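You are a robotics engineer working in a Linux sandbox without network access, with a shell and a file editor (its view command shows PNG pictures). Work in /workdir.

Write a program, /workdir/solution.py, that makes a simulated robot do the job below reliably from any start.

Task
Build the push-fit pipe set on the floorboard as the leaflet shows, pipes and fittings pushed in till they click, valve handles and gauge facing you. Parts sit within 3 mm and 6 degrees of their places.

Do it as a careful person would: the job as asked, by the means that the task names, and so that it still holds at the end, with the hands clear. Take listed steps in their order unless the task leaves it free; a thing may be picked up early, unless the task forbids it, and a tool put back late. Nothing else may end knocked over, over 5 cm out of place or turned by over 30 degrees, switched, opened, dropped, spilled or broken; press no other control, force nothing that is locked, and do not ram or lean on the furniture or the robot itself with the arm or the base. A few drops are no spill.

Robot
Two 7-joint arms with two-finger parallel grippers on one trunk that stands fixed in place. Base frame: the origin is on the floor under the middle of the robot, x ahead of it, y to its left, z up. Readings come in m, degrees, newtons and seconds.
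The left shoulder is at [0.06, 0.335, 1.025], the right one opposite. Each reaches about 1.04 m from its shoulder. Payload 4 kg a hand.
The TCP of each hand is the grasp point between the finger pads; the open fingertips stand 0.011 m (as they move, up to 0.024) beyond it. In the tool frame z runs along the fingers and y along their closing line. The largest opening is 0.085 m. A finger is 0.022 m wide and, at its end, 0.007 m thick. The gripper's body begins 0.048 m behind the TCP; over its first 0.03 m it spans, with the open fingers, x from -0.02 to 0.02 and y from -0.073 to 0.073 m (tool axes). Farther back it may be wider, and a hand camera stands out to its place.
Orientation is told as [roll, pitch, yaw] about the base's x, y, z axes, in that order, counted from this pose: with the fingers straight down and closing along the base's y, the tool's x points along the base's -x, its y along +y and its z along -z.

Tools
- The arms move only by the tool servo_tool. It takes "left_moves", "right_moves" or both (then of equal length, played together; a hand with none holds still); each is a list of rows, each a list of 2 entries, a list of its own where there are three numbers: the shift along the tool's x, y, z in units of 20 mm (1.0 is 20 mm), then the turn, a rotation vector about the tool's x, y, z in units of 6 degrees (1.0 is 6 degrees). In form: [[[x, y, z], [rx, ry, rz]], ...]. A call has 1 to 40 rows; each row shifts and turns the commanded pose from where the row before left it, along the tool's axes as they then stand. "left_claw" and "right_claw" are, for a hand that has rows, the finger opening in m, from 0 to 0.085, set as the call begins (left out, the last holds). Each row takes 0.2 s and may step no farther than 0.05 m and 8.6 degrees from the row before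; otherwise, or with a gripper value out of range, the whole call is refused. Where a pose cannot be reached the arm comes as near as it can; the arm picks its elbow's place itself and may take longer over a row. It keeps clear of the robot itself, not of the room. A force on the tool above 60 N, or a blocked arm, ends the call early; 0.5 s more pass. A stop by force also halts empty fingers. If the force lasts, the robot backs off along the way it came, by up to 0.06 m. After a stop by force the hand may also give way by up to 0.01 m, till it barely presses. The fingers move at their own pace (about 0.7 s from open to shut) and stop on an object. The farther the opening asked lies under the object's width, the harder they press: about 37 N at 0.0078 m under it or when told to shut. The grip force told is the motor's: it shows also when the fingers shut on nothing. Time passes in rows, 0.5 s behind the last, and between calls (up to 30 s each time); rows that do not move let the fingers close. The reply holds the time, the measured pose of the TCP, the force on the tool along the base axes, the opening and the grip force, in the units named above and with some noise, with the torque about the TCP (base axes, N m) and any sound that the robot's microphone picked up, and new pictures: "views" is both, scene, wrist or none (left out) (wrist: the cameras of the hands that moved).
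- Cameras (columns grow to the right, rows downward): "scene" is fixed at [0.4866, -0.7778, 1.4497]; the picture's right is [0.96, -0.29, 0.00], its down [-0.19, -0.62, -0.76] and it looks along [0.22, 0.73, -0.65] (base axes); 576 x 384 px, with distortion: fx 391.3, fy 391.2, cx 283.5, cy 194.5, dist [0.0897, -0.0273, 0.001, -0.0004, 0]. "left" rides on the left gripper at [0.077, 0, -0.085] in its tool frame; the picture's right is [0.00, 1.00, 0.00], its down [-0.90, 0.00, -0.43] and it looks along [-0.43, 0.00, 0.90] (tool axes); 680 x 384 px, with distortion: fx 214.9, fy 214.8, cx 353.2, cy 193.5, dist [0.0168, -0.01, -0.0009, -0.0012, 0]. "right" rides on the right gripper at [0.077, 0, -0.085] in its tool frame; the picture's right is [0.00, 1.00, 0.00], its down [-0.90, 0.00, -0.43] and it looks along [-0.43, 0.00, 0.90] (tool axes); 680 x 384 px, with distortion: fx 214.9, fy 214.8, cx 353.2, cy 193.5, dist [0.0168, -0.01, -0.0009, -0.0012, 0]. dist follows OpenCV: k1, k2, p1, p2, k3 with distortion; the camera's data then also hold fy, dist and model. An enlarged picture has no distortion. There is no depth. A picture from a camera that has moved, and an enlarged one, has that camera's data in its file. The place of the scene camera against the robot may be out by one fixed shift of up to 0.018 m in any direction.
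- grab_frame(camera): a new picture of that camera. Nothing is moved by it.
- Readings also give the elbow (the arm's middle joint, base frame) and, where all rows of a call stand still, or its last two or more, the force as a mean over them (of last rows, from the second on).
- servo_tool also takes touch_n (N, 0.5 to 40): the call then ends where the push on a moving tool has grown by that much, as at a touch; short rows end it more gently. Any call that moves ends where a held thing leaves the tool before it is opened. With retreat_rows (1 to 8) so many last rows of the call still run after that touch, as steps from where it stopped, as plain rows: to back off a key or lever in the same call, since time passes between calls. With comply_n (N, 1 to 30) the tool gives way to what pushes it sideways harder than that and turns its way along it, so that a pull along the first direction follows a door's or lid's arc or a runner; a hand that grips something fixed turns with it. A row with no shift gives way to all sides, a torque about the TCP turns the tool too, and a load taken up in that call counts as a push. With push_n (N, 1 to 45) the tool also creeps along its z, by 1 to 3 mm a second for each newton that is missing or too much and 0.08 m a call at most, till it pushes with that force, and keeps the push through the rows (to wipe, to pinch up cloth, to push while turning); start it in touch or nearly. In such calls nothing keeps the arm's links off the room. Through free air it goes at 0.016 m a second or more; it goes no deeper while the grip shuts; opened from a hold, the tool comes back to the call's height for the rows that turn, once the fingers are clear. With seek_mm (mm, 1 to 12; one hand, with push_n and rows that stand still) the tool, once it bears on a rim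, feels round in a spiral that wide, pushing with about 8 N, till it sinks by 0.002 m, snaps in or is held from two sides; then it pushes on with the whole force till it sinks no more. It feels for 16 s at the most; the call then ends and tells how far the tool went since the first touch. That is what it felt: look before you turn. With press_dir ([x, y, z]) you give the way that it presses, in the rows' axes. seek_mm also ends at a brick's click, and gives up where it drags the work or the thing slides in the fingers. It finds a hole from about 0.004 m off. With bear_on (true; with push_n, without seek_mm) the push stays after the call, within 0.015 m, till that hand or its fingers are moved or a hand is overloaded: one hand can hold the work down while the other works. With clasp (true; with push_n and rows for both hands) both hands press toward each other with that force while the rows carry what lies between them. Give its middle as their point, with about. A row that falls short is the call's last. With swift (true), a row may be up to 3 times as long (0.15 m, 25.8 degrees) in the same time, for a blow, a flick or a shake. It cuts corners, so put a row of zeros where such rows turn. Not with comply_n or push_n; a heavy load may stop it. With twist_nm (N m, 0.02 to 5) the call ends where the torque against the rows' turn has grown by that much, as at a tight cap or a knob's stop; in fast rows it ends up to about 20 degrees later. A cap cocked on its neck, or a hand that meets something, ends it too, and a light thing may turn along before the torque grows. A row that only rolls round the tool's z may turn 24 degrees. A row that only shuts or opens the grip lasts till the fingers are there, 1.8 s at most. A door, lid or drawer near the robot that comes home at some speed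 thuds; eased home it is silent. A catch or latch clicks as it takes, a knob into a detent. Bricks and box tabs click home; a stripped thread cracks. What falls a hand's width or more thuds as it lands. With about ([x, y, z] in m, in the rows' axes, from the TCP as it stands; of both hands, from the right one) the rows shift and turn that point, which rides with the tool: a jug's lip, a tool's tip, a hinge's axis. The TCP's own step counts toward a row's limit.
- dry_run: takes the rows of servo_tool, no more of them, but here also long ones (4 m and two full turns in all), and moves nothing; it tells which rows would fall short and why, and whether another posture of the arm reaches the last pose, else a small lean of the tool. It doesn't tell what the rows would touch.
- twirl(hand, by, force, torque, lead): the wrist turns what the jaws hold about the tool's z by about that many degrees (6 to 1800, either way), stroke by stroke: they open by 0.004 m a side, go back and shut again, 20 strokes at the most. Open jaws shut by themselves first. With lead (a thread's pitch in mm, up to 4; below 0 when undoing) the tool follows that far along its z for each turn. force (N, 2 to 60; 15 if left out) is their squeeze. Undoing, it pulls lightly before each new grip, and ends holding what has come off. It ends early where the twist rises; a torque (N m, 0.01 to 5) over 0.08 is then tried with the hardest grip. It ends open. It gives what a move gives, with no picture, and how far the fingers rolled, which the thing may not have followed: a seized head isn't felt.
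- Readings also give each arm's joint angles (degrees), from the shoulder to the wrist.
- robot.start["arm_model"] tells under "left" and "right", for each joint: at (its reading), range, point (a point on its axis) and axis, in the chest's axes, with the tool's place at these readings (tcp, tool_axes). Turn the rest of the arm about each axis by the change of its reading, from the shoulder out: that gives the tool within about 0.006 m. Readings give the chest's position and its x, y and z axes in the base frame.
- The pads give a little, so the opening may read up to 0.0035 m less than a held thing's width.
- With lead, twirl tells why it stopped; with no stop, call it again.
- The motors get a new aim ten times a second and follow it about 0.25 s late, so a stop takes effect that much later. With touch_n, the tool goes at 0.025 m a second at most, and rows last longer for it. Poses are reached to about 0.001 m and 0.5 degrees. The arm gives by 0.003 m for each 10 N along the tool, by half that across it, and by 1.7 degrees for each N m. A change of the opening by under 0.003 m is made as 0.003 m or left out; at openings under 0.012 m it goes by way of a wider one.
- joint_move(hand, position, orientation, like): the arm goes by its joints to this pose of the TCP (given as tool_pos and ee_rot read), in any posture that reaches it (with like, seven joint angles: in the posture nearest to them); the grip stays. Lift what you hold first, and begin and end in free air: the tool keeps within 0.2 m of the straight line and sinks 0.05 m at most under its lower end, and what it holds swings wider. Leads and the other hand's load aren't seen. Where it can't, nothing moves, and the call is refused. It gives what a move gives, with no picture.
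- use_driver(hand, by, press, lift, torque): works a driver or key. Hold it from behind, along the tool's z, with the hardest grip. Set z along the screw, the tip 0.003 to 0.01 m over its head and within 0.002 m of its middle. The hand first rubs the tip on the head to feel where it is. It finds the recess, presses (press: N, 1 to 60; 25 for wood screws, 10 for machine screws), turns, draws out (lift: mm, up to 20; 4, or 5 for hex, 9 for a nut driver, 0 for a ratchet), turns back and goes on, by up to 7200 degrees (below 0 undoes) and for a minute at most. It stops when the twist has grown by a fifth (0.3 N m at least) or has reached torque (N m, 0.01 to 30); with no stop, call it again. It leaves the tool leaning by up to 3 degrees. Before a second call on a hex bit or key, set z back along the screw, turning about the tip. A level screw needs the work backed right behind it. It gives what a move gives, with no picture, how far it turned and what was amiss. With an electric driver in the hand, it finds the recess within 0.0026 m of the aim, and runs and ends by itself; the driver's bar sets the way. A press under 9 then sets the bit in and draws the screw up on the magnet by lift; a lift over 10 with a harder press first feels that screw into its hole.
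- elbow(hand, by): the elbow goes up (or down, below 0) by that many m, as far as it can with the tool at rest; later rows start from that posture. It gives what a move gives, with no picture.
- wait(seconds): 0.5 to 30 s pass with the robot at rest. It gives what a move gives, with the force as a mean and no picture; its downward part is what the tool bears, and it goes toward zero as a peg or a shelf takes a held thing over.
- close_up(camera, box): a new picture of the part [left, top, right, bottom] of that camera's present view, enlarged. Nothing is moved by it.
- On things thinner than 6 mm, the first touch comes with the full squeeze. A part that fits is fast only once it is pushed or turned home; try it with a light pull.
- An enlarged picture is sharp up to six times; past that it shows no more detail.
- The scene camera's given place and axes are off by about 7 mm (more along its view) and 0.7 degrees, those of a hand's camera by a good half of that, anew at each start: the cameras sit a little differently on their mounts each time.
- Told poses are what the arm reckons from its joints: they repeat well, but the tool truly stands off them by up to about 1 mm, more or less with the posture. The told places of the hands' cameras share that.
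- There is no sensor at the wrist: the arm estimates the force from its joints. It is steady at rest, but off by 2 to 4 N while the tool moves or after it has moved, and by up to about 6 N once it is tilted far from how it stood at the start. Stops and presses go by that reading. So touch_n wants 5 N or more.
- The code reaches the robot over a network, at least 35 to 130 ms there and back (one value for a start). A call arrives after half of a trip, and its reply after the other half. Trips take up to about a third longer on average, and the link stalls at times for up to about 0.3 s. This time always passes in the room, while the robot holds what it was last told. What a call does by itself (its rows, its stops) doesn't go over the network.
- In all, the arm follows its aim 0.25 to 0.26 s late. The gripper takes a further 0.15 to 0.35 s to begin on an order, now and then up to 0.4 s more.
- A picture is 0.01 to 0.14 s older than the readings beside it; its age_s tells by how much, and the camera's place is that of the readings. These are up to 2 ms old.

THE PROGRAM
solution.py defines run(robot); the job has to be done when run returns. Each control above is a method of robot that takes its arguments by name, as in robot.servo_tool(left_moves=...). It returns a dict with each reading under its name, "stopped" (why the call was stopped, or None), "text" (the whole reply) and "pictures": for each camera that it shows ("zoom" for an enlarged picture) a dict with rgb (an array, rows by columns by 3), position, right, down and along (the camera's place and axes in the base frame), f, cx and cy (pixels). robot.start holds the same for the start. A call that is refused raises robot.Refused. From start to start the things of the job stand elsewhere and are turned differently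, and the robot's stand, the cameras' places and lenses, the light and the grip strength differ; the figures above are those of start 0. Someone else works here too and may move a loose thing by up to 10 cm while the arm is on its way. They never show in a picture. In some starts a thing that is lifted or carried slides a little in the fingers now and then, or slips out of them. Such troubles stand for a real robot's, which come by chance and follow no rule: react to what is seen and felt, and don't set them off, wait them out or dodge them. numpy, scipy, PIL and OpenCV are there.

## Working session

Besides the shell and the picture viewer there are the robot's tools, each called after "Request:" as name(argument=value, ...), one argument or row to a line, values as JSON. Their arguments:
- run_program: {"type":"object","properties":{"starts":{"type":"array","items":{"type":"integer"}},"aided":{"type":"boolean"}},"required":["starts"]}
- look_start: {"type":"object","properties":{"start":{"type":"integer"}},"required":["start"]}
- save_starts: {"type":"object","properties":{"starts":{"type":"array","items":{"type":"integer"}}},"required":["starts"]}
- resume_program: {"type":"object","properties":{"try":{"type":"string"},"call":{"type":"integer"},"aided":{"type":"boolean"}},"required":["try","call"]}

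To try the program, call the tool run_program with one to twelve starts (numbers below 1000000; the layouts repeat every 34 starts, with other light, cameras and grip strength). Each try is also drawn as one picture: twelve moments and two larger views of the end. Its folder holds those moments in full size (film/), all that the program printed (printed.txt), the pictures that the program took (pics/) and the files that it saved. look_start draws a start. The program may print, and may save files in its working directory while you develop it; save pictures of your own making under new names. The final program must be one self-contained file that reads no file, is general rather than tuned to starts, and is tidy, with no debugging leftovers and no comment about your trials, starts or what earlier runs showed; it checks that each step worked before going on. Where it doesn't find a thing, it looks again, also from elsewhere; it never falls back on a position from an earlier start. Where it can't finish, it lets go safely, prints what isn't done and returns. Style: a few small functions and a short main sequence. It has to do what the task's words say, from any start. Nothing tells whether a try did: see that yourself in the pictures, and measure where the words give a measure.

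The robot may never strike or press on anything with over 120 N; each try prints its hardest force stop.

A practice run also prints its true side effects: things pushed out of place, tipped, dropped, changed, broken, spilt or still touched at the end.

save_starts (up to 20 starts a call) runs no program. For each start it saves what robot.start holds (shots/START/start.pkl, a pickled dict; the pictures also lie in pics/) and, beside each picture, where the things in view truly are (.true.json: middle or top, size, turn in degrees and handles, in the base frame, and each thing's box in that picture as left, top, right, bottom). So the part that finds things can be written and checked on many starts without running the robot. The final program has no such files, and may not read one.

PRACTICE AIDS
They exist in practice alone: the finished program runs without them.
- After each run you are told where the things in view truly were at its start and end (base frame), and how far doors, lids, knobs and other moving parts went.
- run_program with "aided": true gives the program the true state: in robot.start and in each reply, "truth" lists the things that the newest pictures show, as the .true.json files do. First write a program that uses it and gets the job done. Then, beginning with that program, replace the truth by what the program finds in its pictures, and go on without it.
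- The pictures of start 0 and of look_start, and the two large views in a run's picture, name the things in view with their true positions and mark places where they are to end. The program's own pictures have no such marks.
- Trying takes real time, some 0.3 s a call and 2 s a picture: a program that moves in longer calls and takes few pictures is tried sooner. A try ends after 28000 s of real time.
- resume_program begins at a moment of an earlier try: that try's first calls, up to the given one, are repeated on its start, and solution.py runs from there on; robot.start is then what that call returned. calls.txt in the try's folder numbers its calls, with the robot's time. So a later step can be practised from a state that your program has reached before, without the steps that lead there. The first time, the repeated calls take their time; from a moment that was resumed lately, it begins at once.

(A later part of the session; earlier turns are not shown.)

```bash
cd /workdir && cat dev/t28.py && cat src/a_head.py src/b_models.py src/c_parts.py
```

```text
"""inspect where the part has slid up or far down: t28.py cases.pk"""
exec(open('/workdir/dev/t23.py').read().split("def one")[0])
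E=[e for e in E if e['score']>0.65 and e['name'].split()[-1] in ('pipe','end','valve','loop')]
E=[e for i,e in enumerate(E) if 'loop' in e['name'] or i%7==0]
def one(e):
    cv2.setNumThreads(1); k=K[e['name']]; rnd=np.random.default_rng(e['n']+len(e['d'])); out=[]
    for big in (-1,0,1):
        T=e['res']; tip,up,dx=rnd.uniform((-7,6*big-1,-2),(7,15*big+1,2)) if big>=0 else rnd.uniform((-7,-14,-2),(7,-6,2))
        T0=shifted(turned(T,e['tool'][:3,1]*np.radians(tip),apply(T,k.model.pivot)),np.array([dx,0,up])*MM)
        a=A(e,T0); t0=time.process_time(); inspect(a); dt=time.process_time()-t0; D=inv(T)@a.tool@a.held.T
        out.append((k.name.split()[-1],big,norm(D[:2,3])*1000,D[2,3]*1000,tilt(D),a.held.score,e['score'],dt,e['d'],e['n'],tip,up,dx))
    return out
if __name__=='__main__':
    with Pool(2) as p: R=sum(p.map(one,E,1),[])
    for name in dict.fromkeys(r[0] for r in R):
        for big in (-1,0,1):
            S=np.array([r[2:8] for r in R if r[0]==name and r[1]==big])
            print('%-7s %-9s n %3d foot>1.2mm %2d >2.5 %2d  tilt>3 %2d  dz>3 %2d  score lost>0.1 %2d min score %.2f time %.1f'%(name,{-1:'slid up',0:'little',1:'slid down'}[big],len(S),(S[:,0]>1.2).sum(),(S[:,0]>2.5).sum(),(S[:,2]>3).sum(),(abs(S[:,1])>3).sum(),(S[:,4]-S[:,3]>0.1).sum(),S[:,3].min(),S[:,5].mean()))
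"""Builds the push-fit pipe set on the floorboard, in the order of the leaflet.

Every thing is found by fitting the edges of a simple solid model to pictures from the hand
cameras. Lengths are in m and angles in degrees; the models' measures are given in mm.
A pose is a 4 x 4 matrix. A part's frame has its origin at its foot, z up its axis and its
handle or dial towards -x.
"""
from collections import namedtuple
from contextlib import contextmanager
from copy import copy
from functools import cached_property, lru_cache
from itertools import islice, product

import cv2
import numpy as np
from scipy.spatial.transform import Rotation

MM = 0.001
UP = np.array([0.0, 0.0, 1.0])
inv = np.linalg.inv
norm = np.linalg.norm


class Trouble(Exception):
    """Something did not go as it should."""


@contextmanager
def tolerated():
    """Tells of a trouble and goes on."""
    try:
        yield
    except Trouble as trouble:
        print(trouble)


# ---------------------------------------------------------------- poses

def pose(at=(0, 0, 0), roll=0, pitch=0, yaw=0):
    T = np.eye(4)
    T[:3, :3] = Rotation.from_euler('xyz', [roll, pitch, yaw], degrees=True).as_matrix()
    T[:3, 3] = at
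    return T


def apply(T, points):
    return np.asarray(points) @ T[:3, :3].T + T[:3, 3]


def shifted(T, by):
    T = T.copy()
    T[:3, 3] += by
    return T


def turned(T, rotvec, about):
    """The pose turned about a point by a rotation vector (radians, outer axes)."""
    turn = np.eye(4)
    turn[:3, :3] = Rotation.from_rotvec(rotvec).as_matrix()
    return shifted(turn @ shifted(T, -about), about)


def turn_between(A, B):
    return Rotation.from_matrix(B[:3, :3] @ A[:3, :3].T).as_rotvec()


def angle_between(A, B):
    return np.degrees(norm(turn_between(A, B)))


def heading(v):
    return np.degrees(np.arctan2(v[1], v[0]))


def tilt(T):
    return np.degrees(np.arccos(np.clip(T[2, 2], -1, 1)))


def unit(v):
    return v / np.maximum(norm(v, axis=-1, keepdims=True), 1e-12)


# ---------------------------------------------------------------- models

def stroke(a, b, gap=1.2 * MM):
    """Points along a straight edge, each with the edge's direction."""
    a, b = np.asarray(a, float), np.asarray(b, float)
    n = max(1, round(norm(b - a) / gap))
    points = a + (np.arange(n)[:, None] + 0.5) / n * (b - a)
    return np.hstack([points, np.tile(unit(b - a), (n, 1))])


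def circle(radius, z, gap=1.2 * MM):
    """Points round a level circle, each with the circle's direction."""
    a = np.linspace(0, 2 * np.pi, max(1, round(2 * np.pi * radius / gap)), endpoint=False)
    c, s, o = np.cos(a), np.sin(a), np.zeros_like(a)
    return np.c_[radius * c, radius * s, o + z, -s, c, o]


class Lathe:
    """A turned solid: its (radius, height) outline, and the rims and flanks that show as edges."""
    GRID = 0.1 * MM

    def __init__(self, outline, rims=(), flanks=(), at=np.eye(4)):
        self.at, self.flanks = at, np.reshape(flanks, (-1, 3)) * MM
        self.rims = [circle(r * MM, z * MM) for r, z in rims]
        outline = np.array(outline) * MM
        cells = np.round(outline / self.GRID).astype(np.int32) + [0, 1]
        solid = cv2.fillPoly(np.zeros(cells.max(0)[::-1] + 2, np.uint8), [cells], 1)
        self.solid = cv2.erode(solid, np.ones((9, 9), np.uint8)) > 0
        stations = np.vstack([stroke(a, b, 6 * MM)[:, :2] for a, b in zip(outline, outline[1:])])
        self.skin = np.vstack([circle(r, z, 6 * MM)[:, :3] for r, z in np.r_[outline, stations]])

    def edges(self, eye):
        found = list(self.rims)
        for r, low, high in self.flanks:
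            spread = np.arccos(min(1, r / max(norm(eye[:2]), 1e-9)))
            for a in np.arctan2(eye[1], eye[0]) + np.array([-spread, spread]):
                x, y = r * np.cos(a), r * np.sin(a)
                found.append(stroke((x, y, low), (x, y, high)))
        return found

    def holds(self, P):
        row = np.clip(P[..., 2] / self.GRID + 1.5, 0, self.solid.shape[0] - 1)
        col = np.minimum(np.hypot(P[..., 0], P[..., 1]) / self.GRID + 0.5, self.solid.shape[1] - 1)
        return self.solid[row.astype(int), col.astype(int)]


class Block:
    """A box between two corners, with the lines and the level rings (x, y, z, radius) that show."""

    def __init__(self, low, high, lines=(), rings=()):
        self.at, self.low, self.high = np.eye(4), np.array(low) * MM, np.array(high) * MM
        self.lines = [stroke(*np.array(ends) * MM) for ends in lines]
        self.lines += [circle(r * MM, z * MM) + np.r_[x, y, 0, 0, 0, 0] * MM
                       for x, y, z, r in rings]
        self.core = np.array([(self.low + 2.5 * MM, self.high - 2.5 * MM)])

    @cached_property
    def skin(self):
        axes = [np.linspace(a, b, int((b - a) / (7 * MM)) + 2) for a, b in zip(self.low, self.high)]
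        grid = np.stack(np.meshgrid(*axes), -1).reshape(-1, 3)
        return grid[((grid == self.low) | (grid == self.high)).any(1)]

    def edges(self, eye):
        return self.lines

    def holds(self, P):
        return ((P > self.low + 0.4 * MM) & (P < self.high - 0.4 * MM)).all(-1)


class Model:
    """Solids that make up one thing, with spots on it that must have certain colours.

    It needs some of these colours in sight, and turns most readily about its pivot. Nothing of
    it shows under the height low, or behind the solids that are its covers.
    """

    def __init__(self, solids, spots=(), needs=1, pivot=(0, 0, 0), low=-np.inf):
        self.solids, self.pivot, self.low, self.covers = solids, np.array(pivot) * MM, low, []
        self.spots = [(colour, np.array(points, float) * MM) for colour, points in spots]
        self.needs = needs

    def but(self, **changes):
        model = copy(self)
        vars(model).update(changes)
        return model

    def solids_at(self, T):
        moved = [copy(solid) for solid in self.solids]
        for solid in moved:
            solid.at = T @ solid.at
        return moved

    @cached_property
    def skin(self):
        return np.vstack([apply(solid.at, solid.skin) for solid in self.solids])

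    def holds(self, P):
        return np.any([s.holds(apply(inv(s.at), P)) for s in self.solids + self.covers], axis=0)

    def shows(self, points, eye):
        steps = np.r_[1:40:1.2, 40:200:4][:, None, None] * MM
        hidden = self.holds(points + steps * unit(eye - points)).any(0)
        return ~hidden & (points[:, 2] >= self.low)

    def edges(self, eye):
        """Points and directions of the edges that are seen from this place."""
        points, ways = [], []
        for solid in self.solids:
            for edge in solid.edges(apply(inv(solid.at), eye)):
                points.append(apply(solid.at, edge[:, :3]))
                ways.append(edge[:, 3:] @ solid.at[:3, :3].T)
        points, ways = np.vstack(points), np.vstack(ways)
        seen = self.shows(points, eye)
        return points[seen], ways[seen]


# ---------------------------------------------------------------- the hand

FINGERS_DOWN = np.diag([-1.0, 1.0, -1.0, 1.0])
NOMINAL_MOUNT = pose((0.077, 0, -0.085), roll=-25.45, yaw=90)
WIDEST = 0.085
LEVEL = 25  # the hand's lean at which its camera looks straight down


def leaning(at, lean=LEVEL, yaw=0, roll=0):
    """The tool pose whose fingers lean forward from straight down, with the camera on top."""
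    return pose(at, roll=roll, yaw=180 + yaw) @ pose(pitch=lean) @ FINGERS_DOWN


def stance(tool):
    """The lean, yaw and roll of a tool pose."""
    x, y, z = tool[:3, :3].T
    return np.degrees(np.arctan2([x[2], y[0], y[2]], [-z[2], -y[1], norm(y[:2])]))


def way(A, B, step):
    """The tool poses on the straight way from one to another, both ends included."""
    a, b = (np.r_[T[:3, 3], stance(T)] for T in (A, B))
    n = max(1, norm(b[:3] - a[:3]) / step, norm(b[3:] - a[3:]) / 7)
    return [leaning(p[:3], *p[3:]) for p in np.linspace(a, b, int(np.ceil(n)) + 1)]


def fingertip(opening):
    """How far the fingertips stand beyond the TCP at this opening."""
    return np.sqrt(0.0575 ** 2 - (opening / 2 - 0.0057) ** 2) - 0.0333


def pad_edges(opening):
    """The edges of the finger pads that the hand's own camera sees, in the tool frame."""
    y, tip = opening / 2 / MM, fingertip(opening) / MM
    lines = [[(11, y + 1.5, tip - 35), (11, y + 1.5, tip - 6)],
             [(11, y + 6.5, tip - 35), (11, y + 6.5, tip - 14)],
             [(11, y + 2, tip - 37.5), (11, y + 6, tip - 37.5)],
             [(11, y + 2, tip - 3.45), (11, y + 6, tip - 3.45)],
             [(-11, y, tip - 35), (-11, y, tip - 6)],
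             [(-6.5, y, tip), (6.5, y, tip)]]
    return Model([Block((0, 0, 0), (0, 0, 0), np.array(lines) * [1, s, 1]) for s in (-1, 1)])


@lru_cache(64)
def hand_boxes(opening):
    """The low and high corners of boxes that enclose the hand, in the tool frame."""
    y, tip = opening / 2 / MM, fingertip(opening) / MM
    finger = np.array([((-11, y, tip - 38), (11, y + 8, tip)),
                       ((-8, y + 6, tip - 38), (8, y + 16, tip - 6)),
                       ((-19, y + 1, tip - 58), (19, y + 15, tip - 38)),
                       ((-14, y + 15, tip - 58), (14, y + 33, tip - 41)),
                       ((-20, max(y / 2, 8), -68), (20, min(y + 46, 74), tip - 58))])
    body = [((-20, -30, -64), (20, 30, -48)), ((-20, -71, -96), (20, 71, -64)),
            ((-39, -42, -150), (39, 42, -80)), ((-50, -50, -300), (50, 50, -150)),
            ((39, -22, -112), (100, 22, -66)), ((39, -48, -180), (78, 48, -130))]
    return np.sort(np.vstack([finger, finger * [1, -1, 1], body]), axis=1) * MM


@lru_cache(64)
def hand_points(opening):
    """The corners and the middles of the hand's boxes, of their edges and of their faces."""
    shares = np.array(list(product((0, 0.5, 1), repeat=3)))
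    return np.vstack([low + shares * (high - low) for low, high in hand_boxes(opening)])


def clearance(tool, opening, points):
    """How far the hand keeps from these points; below 0 where it would hit one."""
    P = apply(inv(tool), points)
    P = P[(np.abs(P[:, :2]) < 0.11).all(1) & (P[:, 2] < 0.05)]
    return min(np.maximum(low - P, P - high).max(1).min(initial=1)
               for low, high in hand_boxes(opening))


# ---------------------------------------------------------------- the parts and the leaflet

def ring(radius, z):
    return circle(radius, z, radius / 2)[:, :3]


class Kind:
    """A kind of part, with its measures in mm.

    The pads close on its width, from a wider gape, and reach down to one of the heights grips.
    In a rack, its foot is raised over the bench and sunk under the rack's top. It is let go with
    drop left to fall. Between the pads it may turn about its three axes by some play, in degrees.
    Its marks are spots that tell its two ends apart.
    """

    def __init__(self, name, solids, spots, width, height, grips, raised=0, sunk=0, drop=0,
                 clicks=True, faces=False, play=(0.5, 2, 0.05), marks=()):
        self.name, self.clicks, self.faces, self.play = name, clicks, faces, play
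        self.model = Model(solids, spots, 1 + faces, pivot=(0, 0, (grips[0] + height) / 2))
        self.marked = Model(solids, marks)
        self.colour = spots[0][0].replace('white', 'plain')
        self.grips, self.middle = np.array(grips) * MM, UP * height / 2 * MM
        self.width, self.gape, self.height, self.size, self.raised, self.sunk, self.drop = (
            np.array([width, width + 16, height, max(width, height), raised, sunk, drop]) * MM)


def pipe(size, colour, r, bore, length):
    body = Lathe([(0, 0), (r, 0), (r, length), (bore, length), (bore, 3), (0, 3)],
                 [(r, length - 0.5), (bore, length - 0.8), (r, 35.6), (r, 33.9), (r, 2.8),
                  (r - 1, 0), (bore - 0.1, 3)],
                 [(r, 3, length - 1)])
    spots = [(colour, np.vstack([ring(r - 0.9, z) for z in (length - 0.9, length - 20, 28)])),
             ('plain', ring(r - 3, 1.1))]
    return Kind(f'{size} {colour} pipe', [body], spots, 2 * r, length, [length - 36], 6, 22,
                marks=[('dark', ring(r, 34.75))])


def collar(size, hole, r):
    body = Lathe([(hole + 1.6, 0), (r, 0), (r, 8), (r - 2, 11), (hole, 11), (hole, 2)],
                 [(hole + 0.15, 11), (r - 2, 11), (r, 7.6), (r, 0), (hole, 2.4), (hole + 1.6, 0)],
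                 [(r, 0, 8)])
    spots = [('plain', np.r_[ring(hole + 5, 11), ring(hole + 5, 0)])]
    return Kind(f'{size} collar', [body], spots, 2 * r, 11, [1.5], clicks=False)


def insert(size, stem, r):
    body = Lathe([(0, 0), (stem - 1.2, 0), (stem, 2), (stem, 26), (r, 26), (r, 27.2),
                  (r - 0.7, 28.5), (0, 28.5)],
                 [(stem - 1.35, 28.5), (r, 27.2), (r, 26), (stem, 19.7), (stem, 17.8),
                  (stem, 2), (stem - 1.2, 0)],
                 [(stem, 2, 26)])
    spots = [('white', np.r_[ring(stem + 0.3, 28.5), ring(stem, 13), ring(2, 0)])]
    return Kind(f'{size} insert', [body], spots, 2 * r, 28.5, [19.5], 8, 8, 7.5,
                clicks=False, play=(0.5, 1, 0.05))


def stop_end():
    body = Lathe([(0, 20), (7.8, 20), (7.8, 3.1), (10, 0), (14, 0), (14, 20), (13.1, 20),
                  (13.1, 26), (9, 31), (0, 31)],
                 [(9, 31), (13.1, 26), (14, 20), (14, 4.2), (13.9, 1), (13.9, 0), (10, 0),
                  (7.8, 3.1)],
                 [(13.95, 1, 19), (13.1, 20, 26)])
    spots = [('white', np.r_[ring(5, 31), ring(11, 28.6), ring(14, 12), ring(12, 0)])]
    return Kind('stop end', [body], spots, 28, 31, [4, 13])


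def valve(colour):
    body = Lathe([(0, 23), (11.6, 23), (11.6, 3.3), (14, 0), (17.5, 0), (17.5, 24), (15.6, 24),
                  (15.6, 50), (17.5, 50), (17.5, 72), (14, 72), (11.6, 68.3), (11.6, 49), (0, 49)],
                 [(17.4, 72), (14, 72), (11.6, 68.3), (17.5, 70), (17.5, 66.9), (17.3, 50),
                  (17.5, 24), (17.4, 4.1), (17.4, 1.1), (17.3, 0), (14, 0), (11.6, 3.3)],
                 [(17.45, 1, 23), (15.6, 25, 49), (17.45, 51, 71)])
    handle = Lathe([(0, 21), (4.8, 21), (4.8, 51), (0, 51)], [(5, 50.6), (5, 21.4)],
                   [(5.2, 23, 49)], pose((-26.8 * MM, 0, 0)))
    spots = [('plain', np.r_[ring(15.7, 72), ring(17.5, 58), ring(17.5, 14), ring(15.7, 0)]),
             (colour, np.r_[ring(2, 51), ring(4.8, 44), ring(4.8, 28), ring(2, 21)] - [27, 0, 0])]
    return Kind(f'{colour} valve', [body, handle], spots, 35, 72, [44, 60],
                faces=True, play=(0.5, 2, 4))


def gauge_loop():
    dial = pose((11 * MM, 0, 89 * MM), pitch=-90)
    gauge = Lathe([(0, 0), (21.3, 0), (21.3, 22), (0, 22)], [(21.2, 0), (19.1, 22)],
                  [(21.3, 1, 21)], dial)
    bar = Lathe([(0, 0), (11, 0), (11, 33), (12, 33), (12, 59), (11, 59), (11, 92), (0, 92)],
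                [(11.5, 33), (11.5, 59)], [(10.8, 10, 32), (12.1, 33, 59), (10.8, 60, 82)],
                pose((0, 46 * MM, 45 * MM), roll=90))
    legs = [Lathe([(0, 0), (11, 0), (11, 26), (12, 26), (12, 29), (11, 29), (11, 45), (0, 45)],
                  [(12, 29), (11, 1)], [(10.95, 1, 26)], pose((0, y * MM, 0))) for y in (-43, 43)]
    spots = [('copper', [(x, y, 45 + z) for y in (-32, -22, 22, 32)
                         for x, z in ((-11, 0), (-7.8, 7.8), (0, 11), (7.8, 7.8), (11, 0))]),
             ('white', apply(dial, ring(11, 22) * MM) / MM),
             ('dark', apply(dial, ring(11, 0) * MM) / MM)]
    return Kind('gauge loop', [gauge, bar, *legs], spots, 43, 110, [68], 6, 14,
                faces=True, play=(3, 2, 1))


HOLES = (118, 43, -43, -118)
BOARD_HEIGHT = 58 * MM
BOARD = Model([Block((-48, -168, -58), (48, 168, -12)),
               Block((-40, -165, -58), (40, 165, 0),
                     [[(40 * s, -165, 0), (40 * s, 165, 0)] for s in (-1, 1)]
                     + [[(-40, 165 * s, 0), (40, 165 * s, 0)] for s in (-1, 1)],
                     [(0, y, 0, r) for y, r in zip(HOLES, (9.5, 13, 13, 9.5))]
                     + [(x, y, 1, 4) for x in (-27, 27) for y in (-154, 154)])])
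LEAFLET_ROOM = Model([Block((180, -260, -58), (185, 210, 30)),
                      Block((210, -260, 30), (215, 210, 130)),
                      Block((240, -260, 130), (245, 210, 240))])

PIPES = (pipe('thin', 'red', 7.5, 5.65, 88), pipe('wide', 'red', 11, 8.75, 112),
         pipe('wide', 'blue', 11, 8.75, 112), pipe('thin', 'blue', 7.5, 5.65, 88))
COLLARS = collar('thin', 8.05, 20.5), collar('wide', 11.55, 24)
INSERTS = insert('thin', 5.35, 7.3), insert('wide', 8.5, 10.8)
STOP_END, VALVES, LOOP = stop_end(), (valve('red'), valve('blue')), gauge_loop()

Step = namedtuple('Step', 'kind seat depth host')


def leaflet():
    """The steps in their order, all in the board's frame.

    Each has a part, its seat, how deep that lies under the mouth that it enters, and what shows
    of the parts that take it.
    """
    def step(kind, y, depth, hosts):
        mouth = max((host.seat[2, 3] + host.kind.height for host in hosts), default=0)
        solids = [solid for host in hosts for solid in host.kind.model.solids_at(host.seat)]
        shown = max((host.seat[2, 3] + host.depth + 0.012 * (host.kind in PIPES)
                     for host in hosts), default=0)
        host = Model(solids, pivot=(0, y, mouth / MM), low=shown) if hosts else BOARD
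        return Step(kind, pose((0, y * MM, mouth - depth * MM)), depth * MM, host)

    pipes = [step(kind, y, 34, []) for kind, y in zip(PIPES, HOLES)]
    sizes = list(zip((0, 1, 1, 0), HOLES, pipes))
    collars = [step(COLLARS[i], y, below.kind.height / MM - 34, [below]) for i, y, below in sizes]
    inserts = [step(INSERTS[i], y, 26, [below]) for i, y, below in sizes]
    stop_ends = [step(STOP_END, HOLES[i], 19.5, [inserts[i]]) for i in (0, 3)]
    valves = [step(kind, HOLES[i], 23, [inserts[i]]) for i, kind in zip((1, 2), VALVES)]
    return pipes + collars + inserts + stop_ends + valves + [step(LOOP, 0, 21.5, valves)]
```

```bash
cd /workdir && cat src/d_vision.py src/d_wfind.py
```

```text
# ---------------------------------------------------------------- seeing

HUES = {'wood': (0, 0), 'plain': (-0.11, -0.22), 'red': (0.65, -0.16), 'blue': (-0.48, -0.66),
        'copper': (0.27, 0.09)}

Match = namedtuple('Match', 'score T')


def best_of(matches):
    return max(matches, key=lambda match: match.score)


class View:
    """An undistorted picture with the pose of its camera.

    Screens are what stands in its way, the hand first, each a pose and some boxes. Colours are
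    judged against the tones of the bench's wood.
    """
    WAYS = 8

    def __init__(self, picture, camera, screens=(), wood=None):
        self.rgb, self.camera, self.screens = picture['rgb'], camera, screens
        self.f, self.centre = picture['f'], np.array([picture['cx'], picture['cy']])
        self.eye, self.size = camera[:3, 3], np.array(self.rgb.shape[1::-1])
        red, green, blue = cv2.split(np.log(self.rgb.astype(np.float32) + 20))
        self.tones = cv2.GaussianBlur(
            cv2.merge([(red + green + blue) / 3, red - green, green - blue]), (0, 0), 0.8)
        self.wood = np.median(self.tones, axis=(0, 1)) if wood is None else wood

    def shrunk(self, scale):
        rgb = cv2.resize(self.rgb, None, fx=scale, fy=scale, interpolation=cv2.INTER_AREA)
        cx, cy = (self.centre + 0.5) * scale - 0.5
        picture = dict(rgb=rgb, f=self.f * scale, cx=cx, cy=cy)
        return View(picture, self.camera, self.screens, self.wood)

    def project(self, points):
        q = apply(inv(self.camera), points)
        return q[..., :2] / np.maximum(q[..., 2:], 0.01) * self.f + self.centre

    def ground(self, pixels, z):
        """Where the rays through these pixels meet the height z."""
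        flat = (np.asarray(pixels) - self.centre) / self.f
        rays = np.concatenate([flat, np.ones_like(flat[..., :1])], -1) @ self.camera[:3, :3].T
        return self.eye + rays * (z - self.eye[2]) / np.minimum(rays[..., 2:], -1e-3)

    def sees(self, points):
        pixels = self.project(points)
        seen = ((pixels > 3) & (pixels < self.size - 4)).all(-1)
        for T, boxes in self.screens:
            eye, P = apply(inv(T), self.eye), apply(inv(T), points)
            sides = (boxes - eye) / (P - eye + 1e-12)[:, None, None]
            enter, leave = sides.min(2).max(2), sides.max(2).min(2)
            seen &= ~((enter < leave) & (enter > 0) & (enter < 0.99)).any(1)
        return seen

    @cached_property
    def colours(self):
        """For each colour, the pixels that have it."""
        light, *hue = np.moveaxis(self.tones - self.wood, -1, 0)
        nearest = np.argmin([np.hypot(hue[0] - a, hue[1] - b) for a, b in HUES.values()], axis=0)
        masks = {name: nearest == i for i, name in enumerate(HUES)}
        return {**masks, 'white': masks['plain'] & (light > -0.4), 'dark': light < -0.4}

    def likeness(self, colour, shapes):
        """How like the colour each pixel is; 0 on the fingers and on these shapes of points."""
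        hue = np.float32(HUES[colour])
        unlike = norm(self.tones[..., 1:] - self.wood[1:] - hue, axis=-1) / norm(hue)
        like = np.maximum(1 - unlike, 0)
        tool, boxes = self.screens[0]
        fingers = [apply(tool, list(product(*box.T))) for box in boxes if box[0, 2] > -0.07]
        for points in shapes + fingers:
            cv2.fillConvexPoly(like, cv2.convexHull(self.project(points).astype(np.int32)), 0)
        return like

    def tint(self, model, T):
        """The share of the model's spots that have their colour; 0 if too few are in sight."""
        shares = []
        for colour, spots in model.spots:
            points = apply(T, spots[model.shows(spots, apply(inv(T), self.eye))])
            u, v = np.round(self.project(points[self.sees(points)])).astype(int).T
            if len(u) >= 3:
                shares.append(self.colours[colour][v, u].mean())
        return min(shares) if len(shares) >= model.needs else 0

    def patches(self, colour, z, gap):
        """Middle and heading of each patch of the colour, taken to be at the height z."""
        scale = self.f / (self.eye[2] - z)
        mask = cv2.medianBlur(self.colours[colour].astype(np.uint8), 3)
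        joined = cv2.dilate(mask, np.ones((int(gap * scale) + 1,) * 2, np.uint8))
        labels = cv2.connectedComponents(joined)[1] * mask
        areas = np.bincount(labels.ravel())[1:] / scale ** 2
        for label in np.flatnonzero((areas > 100 * MM ** 2) & (areas < 6000 * MM ** 2)) + 1:
            points = self.ground(np.argwhere(labels == label)[:, ::-1], z)
            yield points.mean(0), heading(np.linalg.eigh(np.cov(points.T))[1][:, -1])

    @cached_property
    def slopes(self):
        gx, gy = (cv2.Sobel(self.tones, -1, i, 1 - i, scale=1 / 8) for i in (1, 0))
        return cv2.merge([(gx * gx).sum(2), (gx * gy).sum(2), (gy * gy).sum(2)])

    @staticmethod
    def contrast(slopes, nx, ny):
        """Strength of the edge that has this normal, less what runs across it."""
        xx, xy, yy = np.moveaxis(slopes, -1, 0)
        along = np.maximum(xx * nx * nx + 2 * xy * nx * ny + yy * ny * ny, 0)
        return np.maximum(np.sqrt(along) - 1.5 * np.sqrt(np.maximum(xx + yy - along, 0)), 0)

    @cached_property
    def edge_maps(self):
        maps = []
        for a in np.arange(self.WAYS) * np.pi / self.WAYS:
            g = self.contrast(self.slopes, float(np.cos(a)), float(np.sin(a)))
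            g = cv2.dilate(g * g / (g * g + 0.02 ** 2), np.ones((3, 3), np.uint8))
            maps.append(cv2.GaussianBlur(g, (0, 0), 1.0))
        return np.array(maps)

    def outline(self, model, T):
        """The model's edge points in sight at the pose T, and their directions, in its frame.

        They are thinned where the picture crowds them.
        """
        eye = apply(inv(T), self.eye)
        points, ways = model.edges(eye)
        rays = points - eye
        share = (norm(np.cross(ways, unit(rays)), axis=1) * self.sees(apply(T, points))
                 * np.minimum(1, 0.6 * MM * self.f / norm(rays, axis=1)))
        kept = np.diff(np.floor(np.cumsum(share)), prepend=0) > 0
        return points[kept], ways[kept]

    def trace(self, outline, T):
        """Pixels and normals of an outline."""
        points, ways = outline
        pixels = self.project(apply(T, points))
        way = unit(self.project(apply(T, points + 0.1 * MM * ways)) - pixels)
        return pixels, way[:, ::-1] * [1, -1]

    def nearest_edges(self, pixels, normals, reach):
        """How far along each normal the likeliest edge lies, and how sure that edge is."""
        s = np.arange(-reach - 1.0, reach + 1.5)
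        grid = (pixels[:, None] + s[:, None] * normals[:, None]).astype(np.float32)
        g = self.contrast(cv2.remap(self.slopes, grid, None, cv2.INTER_LINEAR),
                          normals[:, :1], normals[:, 1:])
        before, at, after = g[:, :-2], g[:, 1:-1], g[:, 2:]
        sure = (at > before) * (at >= after) * at ** 2 / (at ** 2 + 0.012 ** 2)
        offsets = s[1:-1] + (after - before) / np.maximum(4 * at - 2 * before - 2 * after, 1e-9)
        best = np.arange(len(g)), (sure * at ** 0.25 * np.exp(-(s[1:-1] / reach) ** 2)).argmax(1)
        return np.clip(offsets[best], -reach, reach), sure[best]


def slide(view, model, T, reach, count=1):
    """The level shifts of the pose, within reach, at which the model's edges match best."""
    outline = view.outline(model, T)
    if len(outline[0]) < 12:
        return [Match(0.0, T)]
    pixels, normals = view.trace(outline, T)
    middle = apply(T, outline[0].mean(0))
    r = int(np.clip(reach * view.f / norm(middle - view.eye), 1, 350))
    ways = np.round(np.arctan2(normals[:, 1], normals[:, 0]) / np.pi * view.WAYS).astype(int)
    votes = np.zeros((2 * r + 1, 2 * r + 1), np.float32)
    for (u, v), way in zip(np.round(pixels).astype(int), ways % view.WAYS):
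        patch = view.edge_maps[way, max(v - r, 0):v + r + 1, max(u - r, 0):u + r + 1]
        top, left = max(r - v, 0), max(r - u, 0)
        votes[top:top + patch.shape[0], left:left + patch.shape[1]] += patch
    matches = []
    for _ in range(count):
        _, most, _, where = cv2.minMaxLoc(votes)
        cv2.circle(votes, where, 8, 0, -1)
        there = view.ground(view.project(middle) + where - r, middle[2])
        matches.append(Match(most / len(pixels), shifted(T, there - middle)))
    return matches


def fit(views, model, T, give, near=None, reaches=(5, 3, 2, 2)):
    """Draws the pose onto the pictures' edges; the score is the share of the edges that match.

    give tells how far the pose may well be from near (or from T), in mm along its three axes
    and in degrees about them.
    """
    near = T if near is None else near
    axes = np.kron(np.eye(2), near[:3, :3])
    stiff = axes / np.r_[np.array(give[:3]) * MM, np.radians(give[3:])] ** 2 @ axes.T
    for reach in reaches:
        outlines = [(view, view.outline(model, T)) for view in views]
        outlines = [(view, outline) for view, outline in outlines if len(outline[0]) >= 12]
        if not outlines:
            return Match(0.0, T)
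        for _ in range(3):
            pivot = apply(T, model.pivot)
            pulls = [edge_pulls(view, outline, T, pivot, reach) for view, outline in outlines]
            J, offsets, sure = map(np.concatenate, zip(*pulls))
            w = sure / (1 + (3 * offsets / reach) ** 2) / reach ** 2
            off = np.r_[pivot - apply(near, model.pivot), turn_between(near, T)]
            step = np.linalg.solve(J.T * w @ J + stiff, J.T * w @ offsets - stiff @ off)
            T = shifted(turned(T, step[3:], pivot), step[:3])
    return Match(float(np.mean(sure * np.exp(-(offsets / 1.5) ** 4))), T)


def edge_pulls(view, outline, T, pivot, reach):
    """For each point of an outline: how it moves with the pose, its miss, and how sure that is."""
    pixels, normals = view.trace(outline, T)
    points = apply(T, outline[0])
    q = apply(inv(view.camera), points)
    pull = np.c_[normals, -(normals * q[:, :2]).sum(1) / q[:, 2]] * view.f / q[:, 2:]
    pull = pull @ view.camera[:3, :3].T
    return np.c_[pull, np.cross(points - pivot, pull)], *view.nearest_edges(pixels, normals, reach)


def locate(view, model, guesses, reach, give):
    """The model's best match within reach of any of these poses, the first being likeliest."""
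    starts = [slide(view, model, T, reach)[0] for T in guesses]
    starts[1:] = sorted(starts[1:], key=lambda start: -start.score)[:3]
    return best_of(fit([view], model, start.T, give, guesses[0]) for start in starts)


def wiggle(views, model, match, give, near=None):
    """The best fit from the match, also when turned a little about each axis that gives."""
    for axis, degrees in zip(np.eye(3), give[3:]):
        turns = [match.T[:3, :3] @ axis * np.radians(k * degrees) for k in (-2, -1, 1, 2)]
        starts = [turned(match.T, turn, apply(match.T, model.pivot)) for turn in turns]
        if degrees > 1:
            match = best_of([match] + [fit(views, model, T, give, near) for T in starts])
    return match


def camera_mount(pictures, opening):
    """The camera's true pose in the tool frame, from a picture and close-ups of the open pads."""
    pads, tool = pad_edges(opening), leaning((0, 0, 0))
    wide, *close = [View(picture, tool @ NOMINAL_MOUNT) for picture in pictures]
    give = (10, 10, 10, 0.6, 0.6, 0.6)
    guesses = [shifted(tool, UP * dz * MM) for dz in sorted(range(-16, 17, 2), key=abs)]
    rough = locate(wide, pads, guesses, 0.014, give)
    score, T = fit(close, pads, rough.T, give, tool, (4, 3, 2, 2, 2))
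    return Match(score, inv(T) @ tool @ NOMINAL_MOUNT)


# ---------------------------------------------------------------- finding parts

Thing = namedtuple('Thing', 'kind T score')


def middle_of(thing):
    return apply(thing.T, thing.kind.middle)


def skin_of(thing):
    return apply(thing.T, thing.kind.model.skin)


def at_rest(kind, sideways):
    """How a fit may move a part whose tilt is known."""
    return sideways, sideways, 1.5, 0.02, 0.02, kind.play[2]


def overlap(a, b):
    return norm((middle_of(a) - middle_of(b))[:2]) < 0.4 * (a.kind.width + b.kind.width)


def same(a, b):
    return a.kind is b.kind and overlap(a, b)


def sift(things, rivals):
    """The things that are likely and have no likelier rival, the surest first."""
    kept = []
    for thing in sorted(things, key=lambda thing: -thing.score):
        if thing.score > 0.4 and not any(rivals(thing, other) for other in kept):
            kept.append(thing)
    return kept


def facing(views, kind, T):
    """A valve's pose, turned so that its handle is where its colour shows, or else under it."""
    return max((T @ pose(yaw=yaw) for yaw in range(0, 360, 12)),
               key=lambda T: sum(view.tint(kind.model, T) for view in views) + 0.1 * T[2, 0])


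def overturned(kind, T):
    return T @ pose(2 * kind.middle, roll=180)


def standing_guesses(view, kind, foot):
    """Poses at which a part of this kind may stand upright in the view."""
    if kind is LOOP:
        return [pose((*middle[:2], foot), yaw=along + side) for side in (-90, 90)
                for middle, along in view.patches('copper', foot + 0.045, 0.03)]
    lid = kind.model.but(low=kind.height - 5.5 * MM)
    under = pose(view.ground(view.size / 2, foot + kind.height) - UP * kind.height)
    guesses = [T for score, T in slide(view, lid, under, 1, count=8) if score > 0.3]
    return [facing([view], kind, T) for T in guesses] if kind.faces else guesses


def blots(views, kind, known, grid):
    """Points of the grid, likeliest first, where the kind's colour shows on no known shape."""
    blur = np.sqrt(kind.width * kind.height) / norm(grid[1, 0, 0] - grid[0, 0, 0]) / 3
    total, count = 0, 0
    for view in views:
        pixels = view.project(grid)
        u, v = np.moveaxis(np.clip(np.round(pixels), 0, view.size - 1).astype(int), -1, 0)
        inside = ((pixels > 0) & (pixels < view.size)).all(-1)
        like = view.likeness(kind.colour, known)[v, u]
        blot = cv2.GaussianBlur(like, (0, 0), blur) - cv2.GaussianBlur(like, (0, 0), 3 * blur)
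        total, count = total + blot * inside, count + inside
    strength, points = (total / np.maximum(count, 2)).ravel(), grid.reshape(-1, 3)
    while strength.max() > 0.04:
        best = strength.argmax()
        yield points[best], strength[best]
        strength[norm(points[:, :2] - points[best, :2], axis=1) < 0.01 + kind.size / 2] = 0


def attitudes(kind):
    """Turns that cover the ways in which a part may come to rest, the upright ones first."""
    pitches = (0, 30, -30, 60, -60, 85, -85, 105, -105) if kind is LOOP else (12, 30, 50, 70, 90)
    return [pose(), pose(pitch=180)] + [pose(pitch=pitch, yaw=yaw)
                                        for pitch in pitches for yaw in range(0, 360, 12)]


def judged(views, kind, match):
    """The match as a thing, trusted less where it is mostly hidden or has the wrong colours."""
    face_down = match.T[2, 0] > 0.97
    tint = max(view.tint(kind.model.but(needs=1) if face_down else kind.model, match.T)
               for view in views)
    shown = min(view.sees(apply(match.T, kind.model.skin)).mean() for view in views)
    return Thing(kind, match.T, match.score * min(1, tint / 0.7) * min(1, shown / 0.5))


def fluted(view, T):
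    """How much the upper rim of a valve waves in and out twelve times, as its foot's rim does."""
    rim = circle(VALVES[0].width / 2, VALVES[0].height)
    offsets, sure = view.nearest_edges(*view.trace((rim[:, :3], rim[:, 3:]), T), 3)
    return abs(np.mean(sure * offsets * np.exp(12j * np.arctan2(rim[:, 1], rim[:, 0]))))


def examine(views, kind, middle):
    """The likeliest pose, of any tilt, of a part that the views show near this point."""
    coarse = [view.shrunk(min(1, 60 / kind.size * norm(view.eye - middle) / view.f))
              for view in views]
    solids = kind.model.solids[:1] if kind in VALVES else kind.model.solids
    body = kind.model.but(solids=solids, spots=kind.model.spots[:1], needs=1)
    give = (10, 10, 10, 15, 15, 15 if kind.faces else 0.05)

    def refined(T):
        ray = unit(apply(T, kind.middle) - views[0].eye)
        T = max((shifted(T, ray * depth * MM) for depth in range(-30, 31, 5)),
                key=lambda T: slide(coarse[1], body, T, 0)[0].score)
        T = fit(coarse, body, T, give, reaches=(4, 3, 2)).T
        T = facing(views, kind, T) if kind in VALVES else T
        return judged(views, kind, fit(views, kind.model, T, give))

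    starts = [slide(coarse[0], body, shifted(R, middle - apply(R, kind.middle)), kind.size / 2)[0]
              for R in attitudes(kind)]
    starts[2:] = sorted(starts[2:], key=lambda start:
                        -start.score * (1 + min(coarse[0].tint(body, start.T), 0.7)))[:15]
    thing = best_of(refined(start.T) for start in starts)
    flips = [fit(views, kind.model, overturned(kind, thing.T) @ pose(UP * along * MM), give)
             for along in (-2, 0, 2)]
    thing = max([thing] + [judged(views, kind, flip) for flip in flips], key=lambda thing:
                thing.score + 0.03 * thing.T[2, 2]
                + 0.25 * sum(view.tint(kind.marked, thing.T) for view in views))
    if kind in VALVES and tilt(thing.T) < 45 and min(fluted(view, thing.T) for view in views) > 0.2:
        return thing._replace(T=overturned(kind, thing.T))
    return thing
```

```bash
cd /workdir && cat src/e_arm.py src/f_bench.py
```

```text
# ---------------------------------------------------------------- an arm

STILL = [[0, 0, 0], [0, 0, 0]]


def rows_between(A, B, step):
    """The rows that take the tool straight from one pose to another."""
    poses = way(A, B, step)
    moves = [inv(before) @ after for before, after in zip(poses, poses[1:])]
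    return [[(D[:3, 3] / 0.02).tolist(), (np.degrees(turn_between(np.eye(4), D)) / 6).tolist()]
            for D in moves]


class Arm:
    """One arm with its hand and camera.

    held is the thing in the hand, in the tool frame; parted is where the last one left the
    hand; balked are the poses at which the arm has had trouble.
    """

    def __init__(self, robot, side):
        start = robot.start
        self.robot, self.side, self.outward = robot, side, 1 if side == 'left' else -1
        self.shoulder = (np.array(start['arm_model'][side]['point'][1]) @ start['chest axes']
                         + start['chest position'])
        self.lens, self.mount = start['pictures'][side], NOMINAL_MOUNT
        self.screens, self.wood = [], None
        self.held, self.parted, self.clicked, self.balked = None, None, False, []
        self.read(start)

    def read(self, reply):
        side = self.side
        self.tool = pose(reply[f'{side}_tool_pos'], *reply[f'{side}_ee_rot']) @ FINGERS_DOWN
        self.opening, self.joints = reply[f'{side}_grip_width'], reply[f'{side}_joint angles']
        self.stopped = reply['stopped']
        self.clicked |= 'snap' in reply['text']

    def call(self, control, **arguments):
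        try:
            return getattr(self.robot, control)(**arguments)
        except self.robot.Refused as refusal:
            raise Trouble(f'{control} was refused: {refusal}') from refusal

    def balk(self, goal, why):
        self.balked.append(goal)
        raise Trouble(f'the {self.side} hand {why}')

    @property
    def part(self):
        """The pose of the held part in the base frame."""
        return self.tool @ self.held.T

    @property
    def wound_up(self):
        return min(self.joints[1], self.joints[5]) < 5 or max(np.abs(self.joints[::2])) > 90

    def unwind(self):
        """Takes the plain posture, with the elbow up, where the tool stands."""
        turn = Rotation.from_matrix((self.tool @ FINGERS_DOWN)[:3, :3])
        with tolerated():
            self.read(self.call('joint_move', hand=self.side, position=self.tool[:3, 3].tolist(),
                                orientation=turn.as_euler('xyz', degrees=True).tolist(),
                                like=[0, 20, 0, 95, 0, 40, 0]))

    def servo(self, rows, claw=None, **how):
        if claw is not None:
            how[f'{self.side}_claw'] = float(np.clip(claw, 0, WIDEST))
        self.read(self.call('servo_tool', **{f'{self.side}_moves': rows}, **how))
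        if self.held and (self.opening < self.held.kind.width - 8 * MM
                          or 'left the tool' in str(self.stopped)):
            name, self.parted, self.held = self.held.kind.name, self.tool[:3, 3], None
            raise Trouble(f'the {name} slipped out of the fingers')

    def move(self, goal, step=0.035, **how):
        """Goes straight to the pose, through free air."""
        rows = rows_between(self.tool, goal, step) + [STILL] * 2
        for i in range(0, len(rows), 40):
            self.servo(rows[i:i + 40], **how)
            if self.stopped:
                self.balk(goal, f'was stopped: {self.stopped}')
        if norm(self.tool[:3, 3] - goal[:3, 3]) > 0.01 or angle_between(self.tool, goal) > 6:
            self.balk(goal, f'does not reach {np.round(goal[:3, 3], 2)}')

    def rise(self, by):
        self.move(shifted(self.tool, UP * by), step=0.02)

    def feel(self, goal):
        """Goes slowly towards the pose till it touches something: how far it stays short."""
        self.servo(rows_between(self.tool, goal, 0.005)[:40], touch_n=8)
        return norm(self.tool[:3, 3] - goal[:3, 3])

    def bear_down(self, force, rows=10, **how):
        self.servo([STILL] * rows, push_n=force, press_dir=(-self.tool[2, :3]).tolist(), **how)

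    def press(self, *forces):
        """Presses straight down, giving way sideways, with one force after the other.

        It eases off at a click or after the last.
        """
        for force in forces:
            if not self.clicked:
                self.bear_down(force, comply_n=3)
        self.bear_down(1, rows=5, comply_n=2)

    def set_fingers(self, opening):
        if self.held:
            self.parted, self.held = self.tool[:3, 3], None
        self.servo([STILL], claw=opening)

    def picture(self, point, size):
        """An enlarged picture round the point that is so many m high."""
        q = apply(inv(self.tool @ self.mount), point)
        full, f = np.array(self.lens['rgb'].shape[1::-1]), self.lens['f']
        half = full / 2 * np.clip(f * size / q[2] / full[1], 1 / 6, 1)
        middle = np.clip(q[:2] / q[2] * f + (self.lens['cx'], self.lens['cy']), half, full - half)
        box = np.round(np.r_[middle - half, middle + half]).astype(int).tolist()
        return self.call('close_up', camera=self.side, box=box)['pictures']['zoom']

    def look(self, point, size):
        screens = [(self.tool, hand_boxes(self.opening)), *self.screens]
        return View(self.picture(point, size), self.tool @ self.mount, screens, self.wood)

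    def wake(self):
        """Brings the camera on top, over the bench, and finds how it sits on the hand."""
        goal = leaning((0.6, 0.3 * self.outward, max(self.tool[2, 3], 1.0)))
        joints = self.robot.start['arm_model'][self.side]
        wound = joints['at'][-1] * np.dot(joints['axis'][-1], joints['tool_axes'][2])
        roll = (heading(goal[:3, 0] @ self.tool[:3, :3]) + wound + 180) % 360 - 180 - wound
        self.servo([[[0, 0, 0], [0, 0, roll / 6 / 16]]] * 16, claw=WIDEST)
        for back in (0, 0.03, -0.03):
            self.move(shifted(goal, (-back, 0, 0)))
            pictures = [self.picture(apply(self.tool, (0, y, -0.006)), size)
                        for y, size in ((0, 1), (-0.04, 0.046), (0.04, 0.046))]
            score, mount = camera_mount(pictures, self.opening)
            if score > 0.5:
                self.mount = mount
                return
        raise Trouble(f'the {self.side} camera does not show its own fingers')


# ---------------------------------------------------------------- the bench

OVERHEAD = 0.33  # the camera's height over the bench when it looks for parts
EITHER_SIDE = (-0.03, 0.06), (-0.09, -0.06)
DEPTH = 0.18  # how far the bench is free behind the board's middle


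def find_board(arms):
    """The pose of the board's top, from the whole pictures of both hands."""
    for shift in ((0, 0, 0), (0.03, 0, 0.06), (-0.05, 0, -0.03)):
        views = []
        for arm in arms:
            arm.move(shifted(arm.tool, shift))
            views.append(arm.look(apply(arm.tool @ arm.mount, UP), 9))
        x, y, height = views[0].eye
        starts = [slide(views[0], BOARD, pose((x + 0.1, y, height - depth), yaw=yaw), 1)[0]
                  for depth in np.geomspace(0.22, 0.48, 24) for yaw in range(-12, 13, 3)]
        score, T = best_of(fit(views, BOARD, start.T, (20, 20, 20, 0.01, 0.01, 5))
                           for start in sorted(starts, key=lambda start: -start.score)[:4])
        if score > 0.4:
            return T
    raise Trouble('the floorboard is not in sight')


def cells(points):
    """The places of these points on a map of the room that has a cell for each square cm."""
    return tuple(np.clip(np.round(points[:, :2] / 0.01).astype(int) + (0, 100), 0, 199).T)


class Bench:
    """What is known of the board, of the parts built on it and of the loose parts.

    Parts of the upset kinds may have fallen over.
    """

    def __init__(self, arms, steps):
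        self.arms, self.steps, self.board = arms, steps, find_board(arms)
        self.built, self.loose, self.racks, self.upset = [], [], [], set()
        views = self.tour((0, 0))
        self.board = fit(views, BOARD, self.board, (5, 5, 5, 0.01, 0.01, 1)).T
        for view in views:
            self.notice(view)
        self.racks = [rack for kinds in (PIPES, INSERTS, (LOOP,)) for rack in self.racks_of(kinds)]
        for arm in arms:
            arm.screens = [(self.board, BOARD.solids[1].core)]
            arm.screens += [(np.eye(4), rack.core) for rack in self.racks]

    @property
    def top(self):
        return self.board[2, 3] - BOARD_HEIGHT

    @property
    def wanted(self):
        return [step.kind for step in self.steps[len(self.built):]]

    @property
    def build(self):
        """The board with the parts on it, as one model in the base frame."""
        parts = [solid for thing in self.built for solid in thing.kind.model.solids_at(thing.T)]
        return Model(BOARD.solids_at(self.board) + parts)

    def racks_of(self, kinds):
        """The box that encloses the rack of these kinds, if they have been seen."""
        count = sum(kind in kinds for kind in self.wanted)
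        things = [thing for thing in self.loose if thing.kind in kinds][:count]
        feet = [(thing.T @ solid.at)[:3, 3] for thing in things
                for solid in thing.kind.model.solids if solid.at[2, 3] == 0]
        if feet:
            low, high = np.min(feet, axis=0) - 0.0185, np.max(feet, axis=0) + 0.0185
            low[2], high[2] = self.top, self.top + kinds[0].raised + kinds[0].sunk
            yield Block(low / MM, high / MM)

    def obstacles(self, but=None):
        loose = [skin_of(thing) for thing in self.loose if not (but and same(thing, but))]
        return np.vstack([self.build.skin, apply(self.board, LEAFLET_ROOM.skin),
                          *(rack.skin for rack in self.racks), *loose])

    def hop(self, arm, goal, **how):
        """Takes the hand up, across over all that is in between, and down to the pose."""
        points, relief = self.obstacles(), np.full((200, 200), self.top)
        np.maximum.at(relief, cells(points), points[:, 2])
        relief = cv2.dilate(relief, np.ones((9, 9), np.uint8))
        load = np.vstack([hand_points(arm.opening)] + ([skin_of(arm.held)] if arm.held else []))
        height = 0.018 + max((relief[cells(apply(T, load))] - load @ T[2, :3]).max()
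                             for T in way(arm.tool, goal, 0.02))
        if height > arm.tool[2, 3] + 0.005:
            arm.rise(height - arm.tool[2, 3])
        if height > goal[2, 3] + 0.005:
            arm.move(shifted(goal, UP * (height - goal[2, 3])), **how)
        arm.move(goal, **how)

    def park(self, arm):
        goal = leaning((0.6, 0.42 * arm.outward, self.top + 0.32))
        if norm(arm.tool[:3, 3] - goal[:3, 3]) > 0.02 or angle_between(arm.tool, goal) > 10:
            self.hop(arm, goal)
            if arm.wound_up:
                arm.unwind()

    def travel(self, arm, goal, **how):
        """Gets the other arm out of the way and takes this one to the pose."""
        self.park(next(other for other in self.arms if other is not arm))
        self.hop(arm, goal, **how)

    def overlook(self, point, offset=(-0.06, 0), size=0.3):
        """A view of the point, from high above a place that is so far off it."""
        arm = min(self.arms, key=lambda arm: norm(arm.shoulder - point))
        if arm.wound_up:
            self.park(arm)
        x, y = point[:2] + offset
        eye = np.clip(x, *self.board[0, 3] + (-0.2, 0.06)), y, self.top + OVERHEAD
        tool = leaning((0, 0, 0))
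        self.travel(arm, shifted(tool, eye - apply(tool, arm.mount[:3, 3])), claw=WIDEST)
        view = arm.look(point, size)
        arm.wood = view.wood
        return view

    def tour(self, offset):
        """Views of the whole bench on both sides of the board."""
        middle = np.r_[self.board[:2, 3] + offset, self.top]
        return [self.overlook(middle + (x, y * arm.outward, 0), (-0.08, 0)) for arm in self.arms
                for x, y in ((-0.06, 0.42), (0.1, 0.42), (0.1, 0.2), (-0.06, 0.2))]

    def standing(self, view, kind):
        """The loose parts of this kind that stand in the view."""
        model, build = kind.model.but(low=kind.sunk), self.build
        for guess in standing_guesses(view, kind, self.top + kind.raised):
            crown = apply(guess, ring(kind.width / 2, kind.height))
            if (guess[0, 3] < self.board[0, 3] + DEPTH and view.tint(model, guess) > 0.2
                    and build.shows(crown, view.eye).mean() > 0.7):
                reach = 0.012 if kind is LOOP else 0.004
                score, T = locate(view, model, [guess], reach, at_rest(kind, 20))
                yield Thing(kind, T, score * min(1, view.tint(model, T) / 0.7))

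    def notice(self, view):
        """Brings the list of loose parts up to date: those of them that the view shows."""
        def top(thing):
            return apply(thing.T, UP * thing.kind.height)

        def faded(thing):
            in_sight = view.sees(np.array([middle_of(thing), top(thing)])).all()
            return thing._replace(score=thing.score * (0.85 if in_sight else 1))

        seen = [thing for kind in dict.fromkeys(self.wanted) for thing in self.standing(view, kind)]
        seen = sift(seen, lambda a, b: norm(view.project(top(a)) - view.project(top(b))) < 8)
        self.loose = sift(seen + [faded(thing) for thing in self.loose], overlap)
        return [thing for thing in seen if any(same(thing, other) for other in self.loose)]

    def forget(self, thing):
        self.loose = [other for other in self.loose if not same(thing, other)]

    def study(self, kind, point):
        """The loose part of this kind, if any, that two close looks show at this point."""
        views = [self.overlook(point, offset, 0.1 + 0.8 * kind.size) for offset in EITHER_SIDE]
        thing = examine(views, kind, point)
        built = any(norm(middle_of(other) - middle_of(thing)) < 0.008 for other in self.built)
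        if thing.score > 0.5 and not built:
            self.forget(thing)
            self.loose.append(thing)
            yield thing

    def comb(self, kind, views, near):
        """The parts of this kind that are found where the views show its colour."""
        axes = np.arange(-0.21, DEPTH, 0.004), np.arange(-0.62, 0.62, 0.004), np.r_[-52:40:7] * MM
        grid = apply(self.board, np.stack(np.meshgrid(*axes, indexing='ij'), -1))
        known = [apply(self.board, LEAFLET_ROOM.skin), *map(skin_of, self.loose + self.built)]
        likely = sorted(islice(blots(views, kind, known, grid), 15),
                        key=lambda blot: (0.15 + norm((blot[0] - near)[:2])) / blot[1])
        for point, _ in likely[:5]:
            yield from self.study(kind, point)

    def hunt(self, kind, point):
        """The parts of this kind, fallen over or not, that have newly come near this point."""
        point = np.r_[point[:2], self.top]
        yield from self.comb(kind, [self.overlook(point, side, 0.4) for side in EITHER_SIDE], point)

    def search(self, kind, near):
        """Looks ever wider for loose parts of this kind, by choice those near this point."""
        def ranked(things):
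            return sorted((thing for thing in things if thing.kind is kind), key=lambda thing:
                          0.3 * norm(middle_of(thing) - near) - min(thing.score, 0.7))

        for arm in self.arms:
            point, arm.parted = arm.parted, None
            if point is not None:
                yield from self.hunt(kind, point)
        for offset in (None, (0, 0), (0.04, 0.07), (-0.04, -0.07)):
            views = self.tour(offset) if offset else []
            for view in views:
                self.notice(view)
            for known in ranked(self.loose):
                for thing in ranked(self.notice(self.overlook(known.T[:3, 3]))):
                    if kind in self.upset:
                        yield from self.study(kind, middle_of(thing))
                    if kind not in self.upset or (kind.sunk and thing.score > 0.6):
                        yield thing
                self.forget(known)
                yield from self.hunt(kind, middle_of(known))
            if views:
                yield from self.comb(kind, views, near)
```

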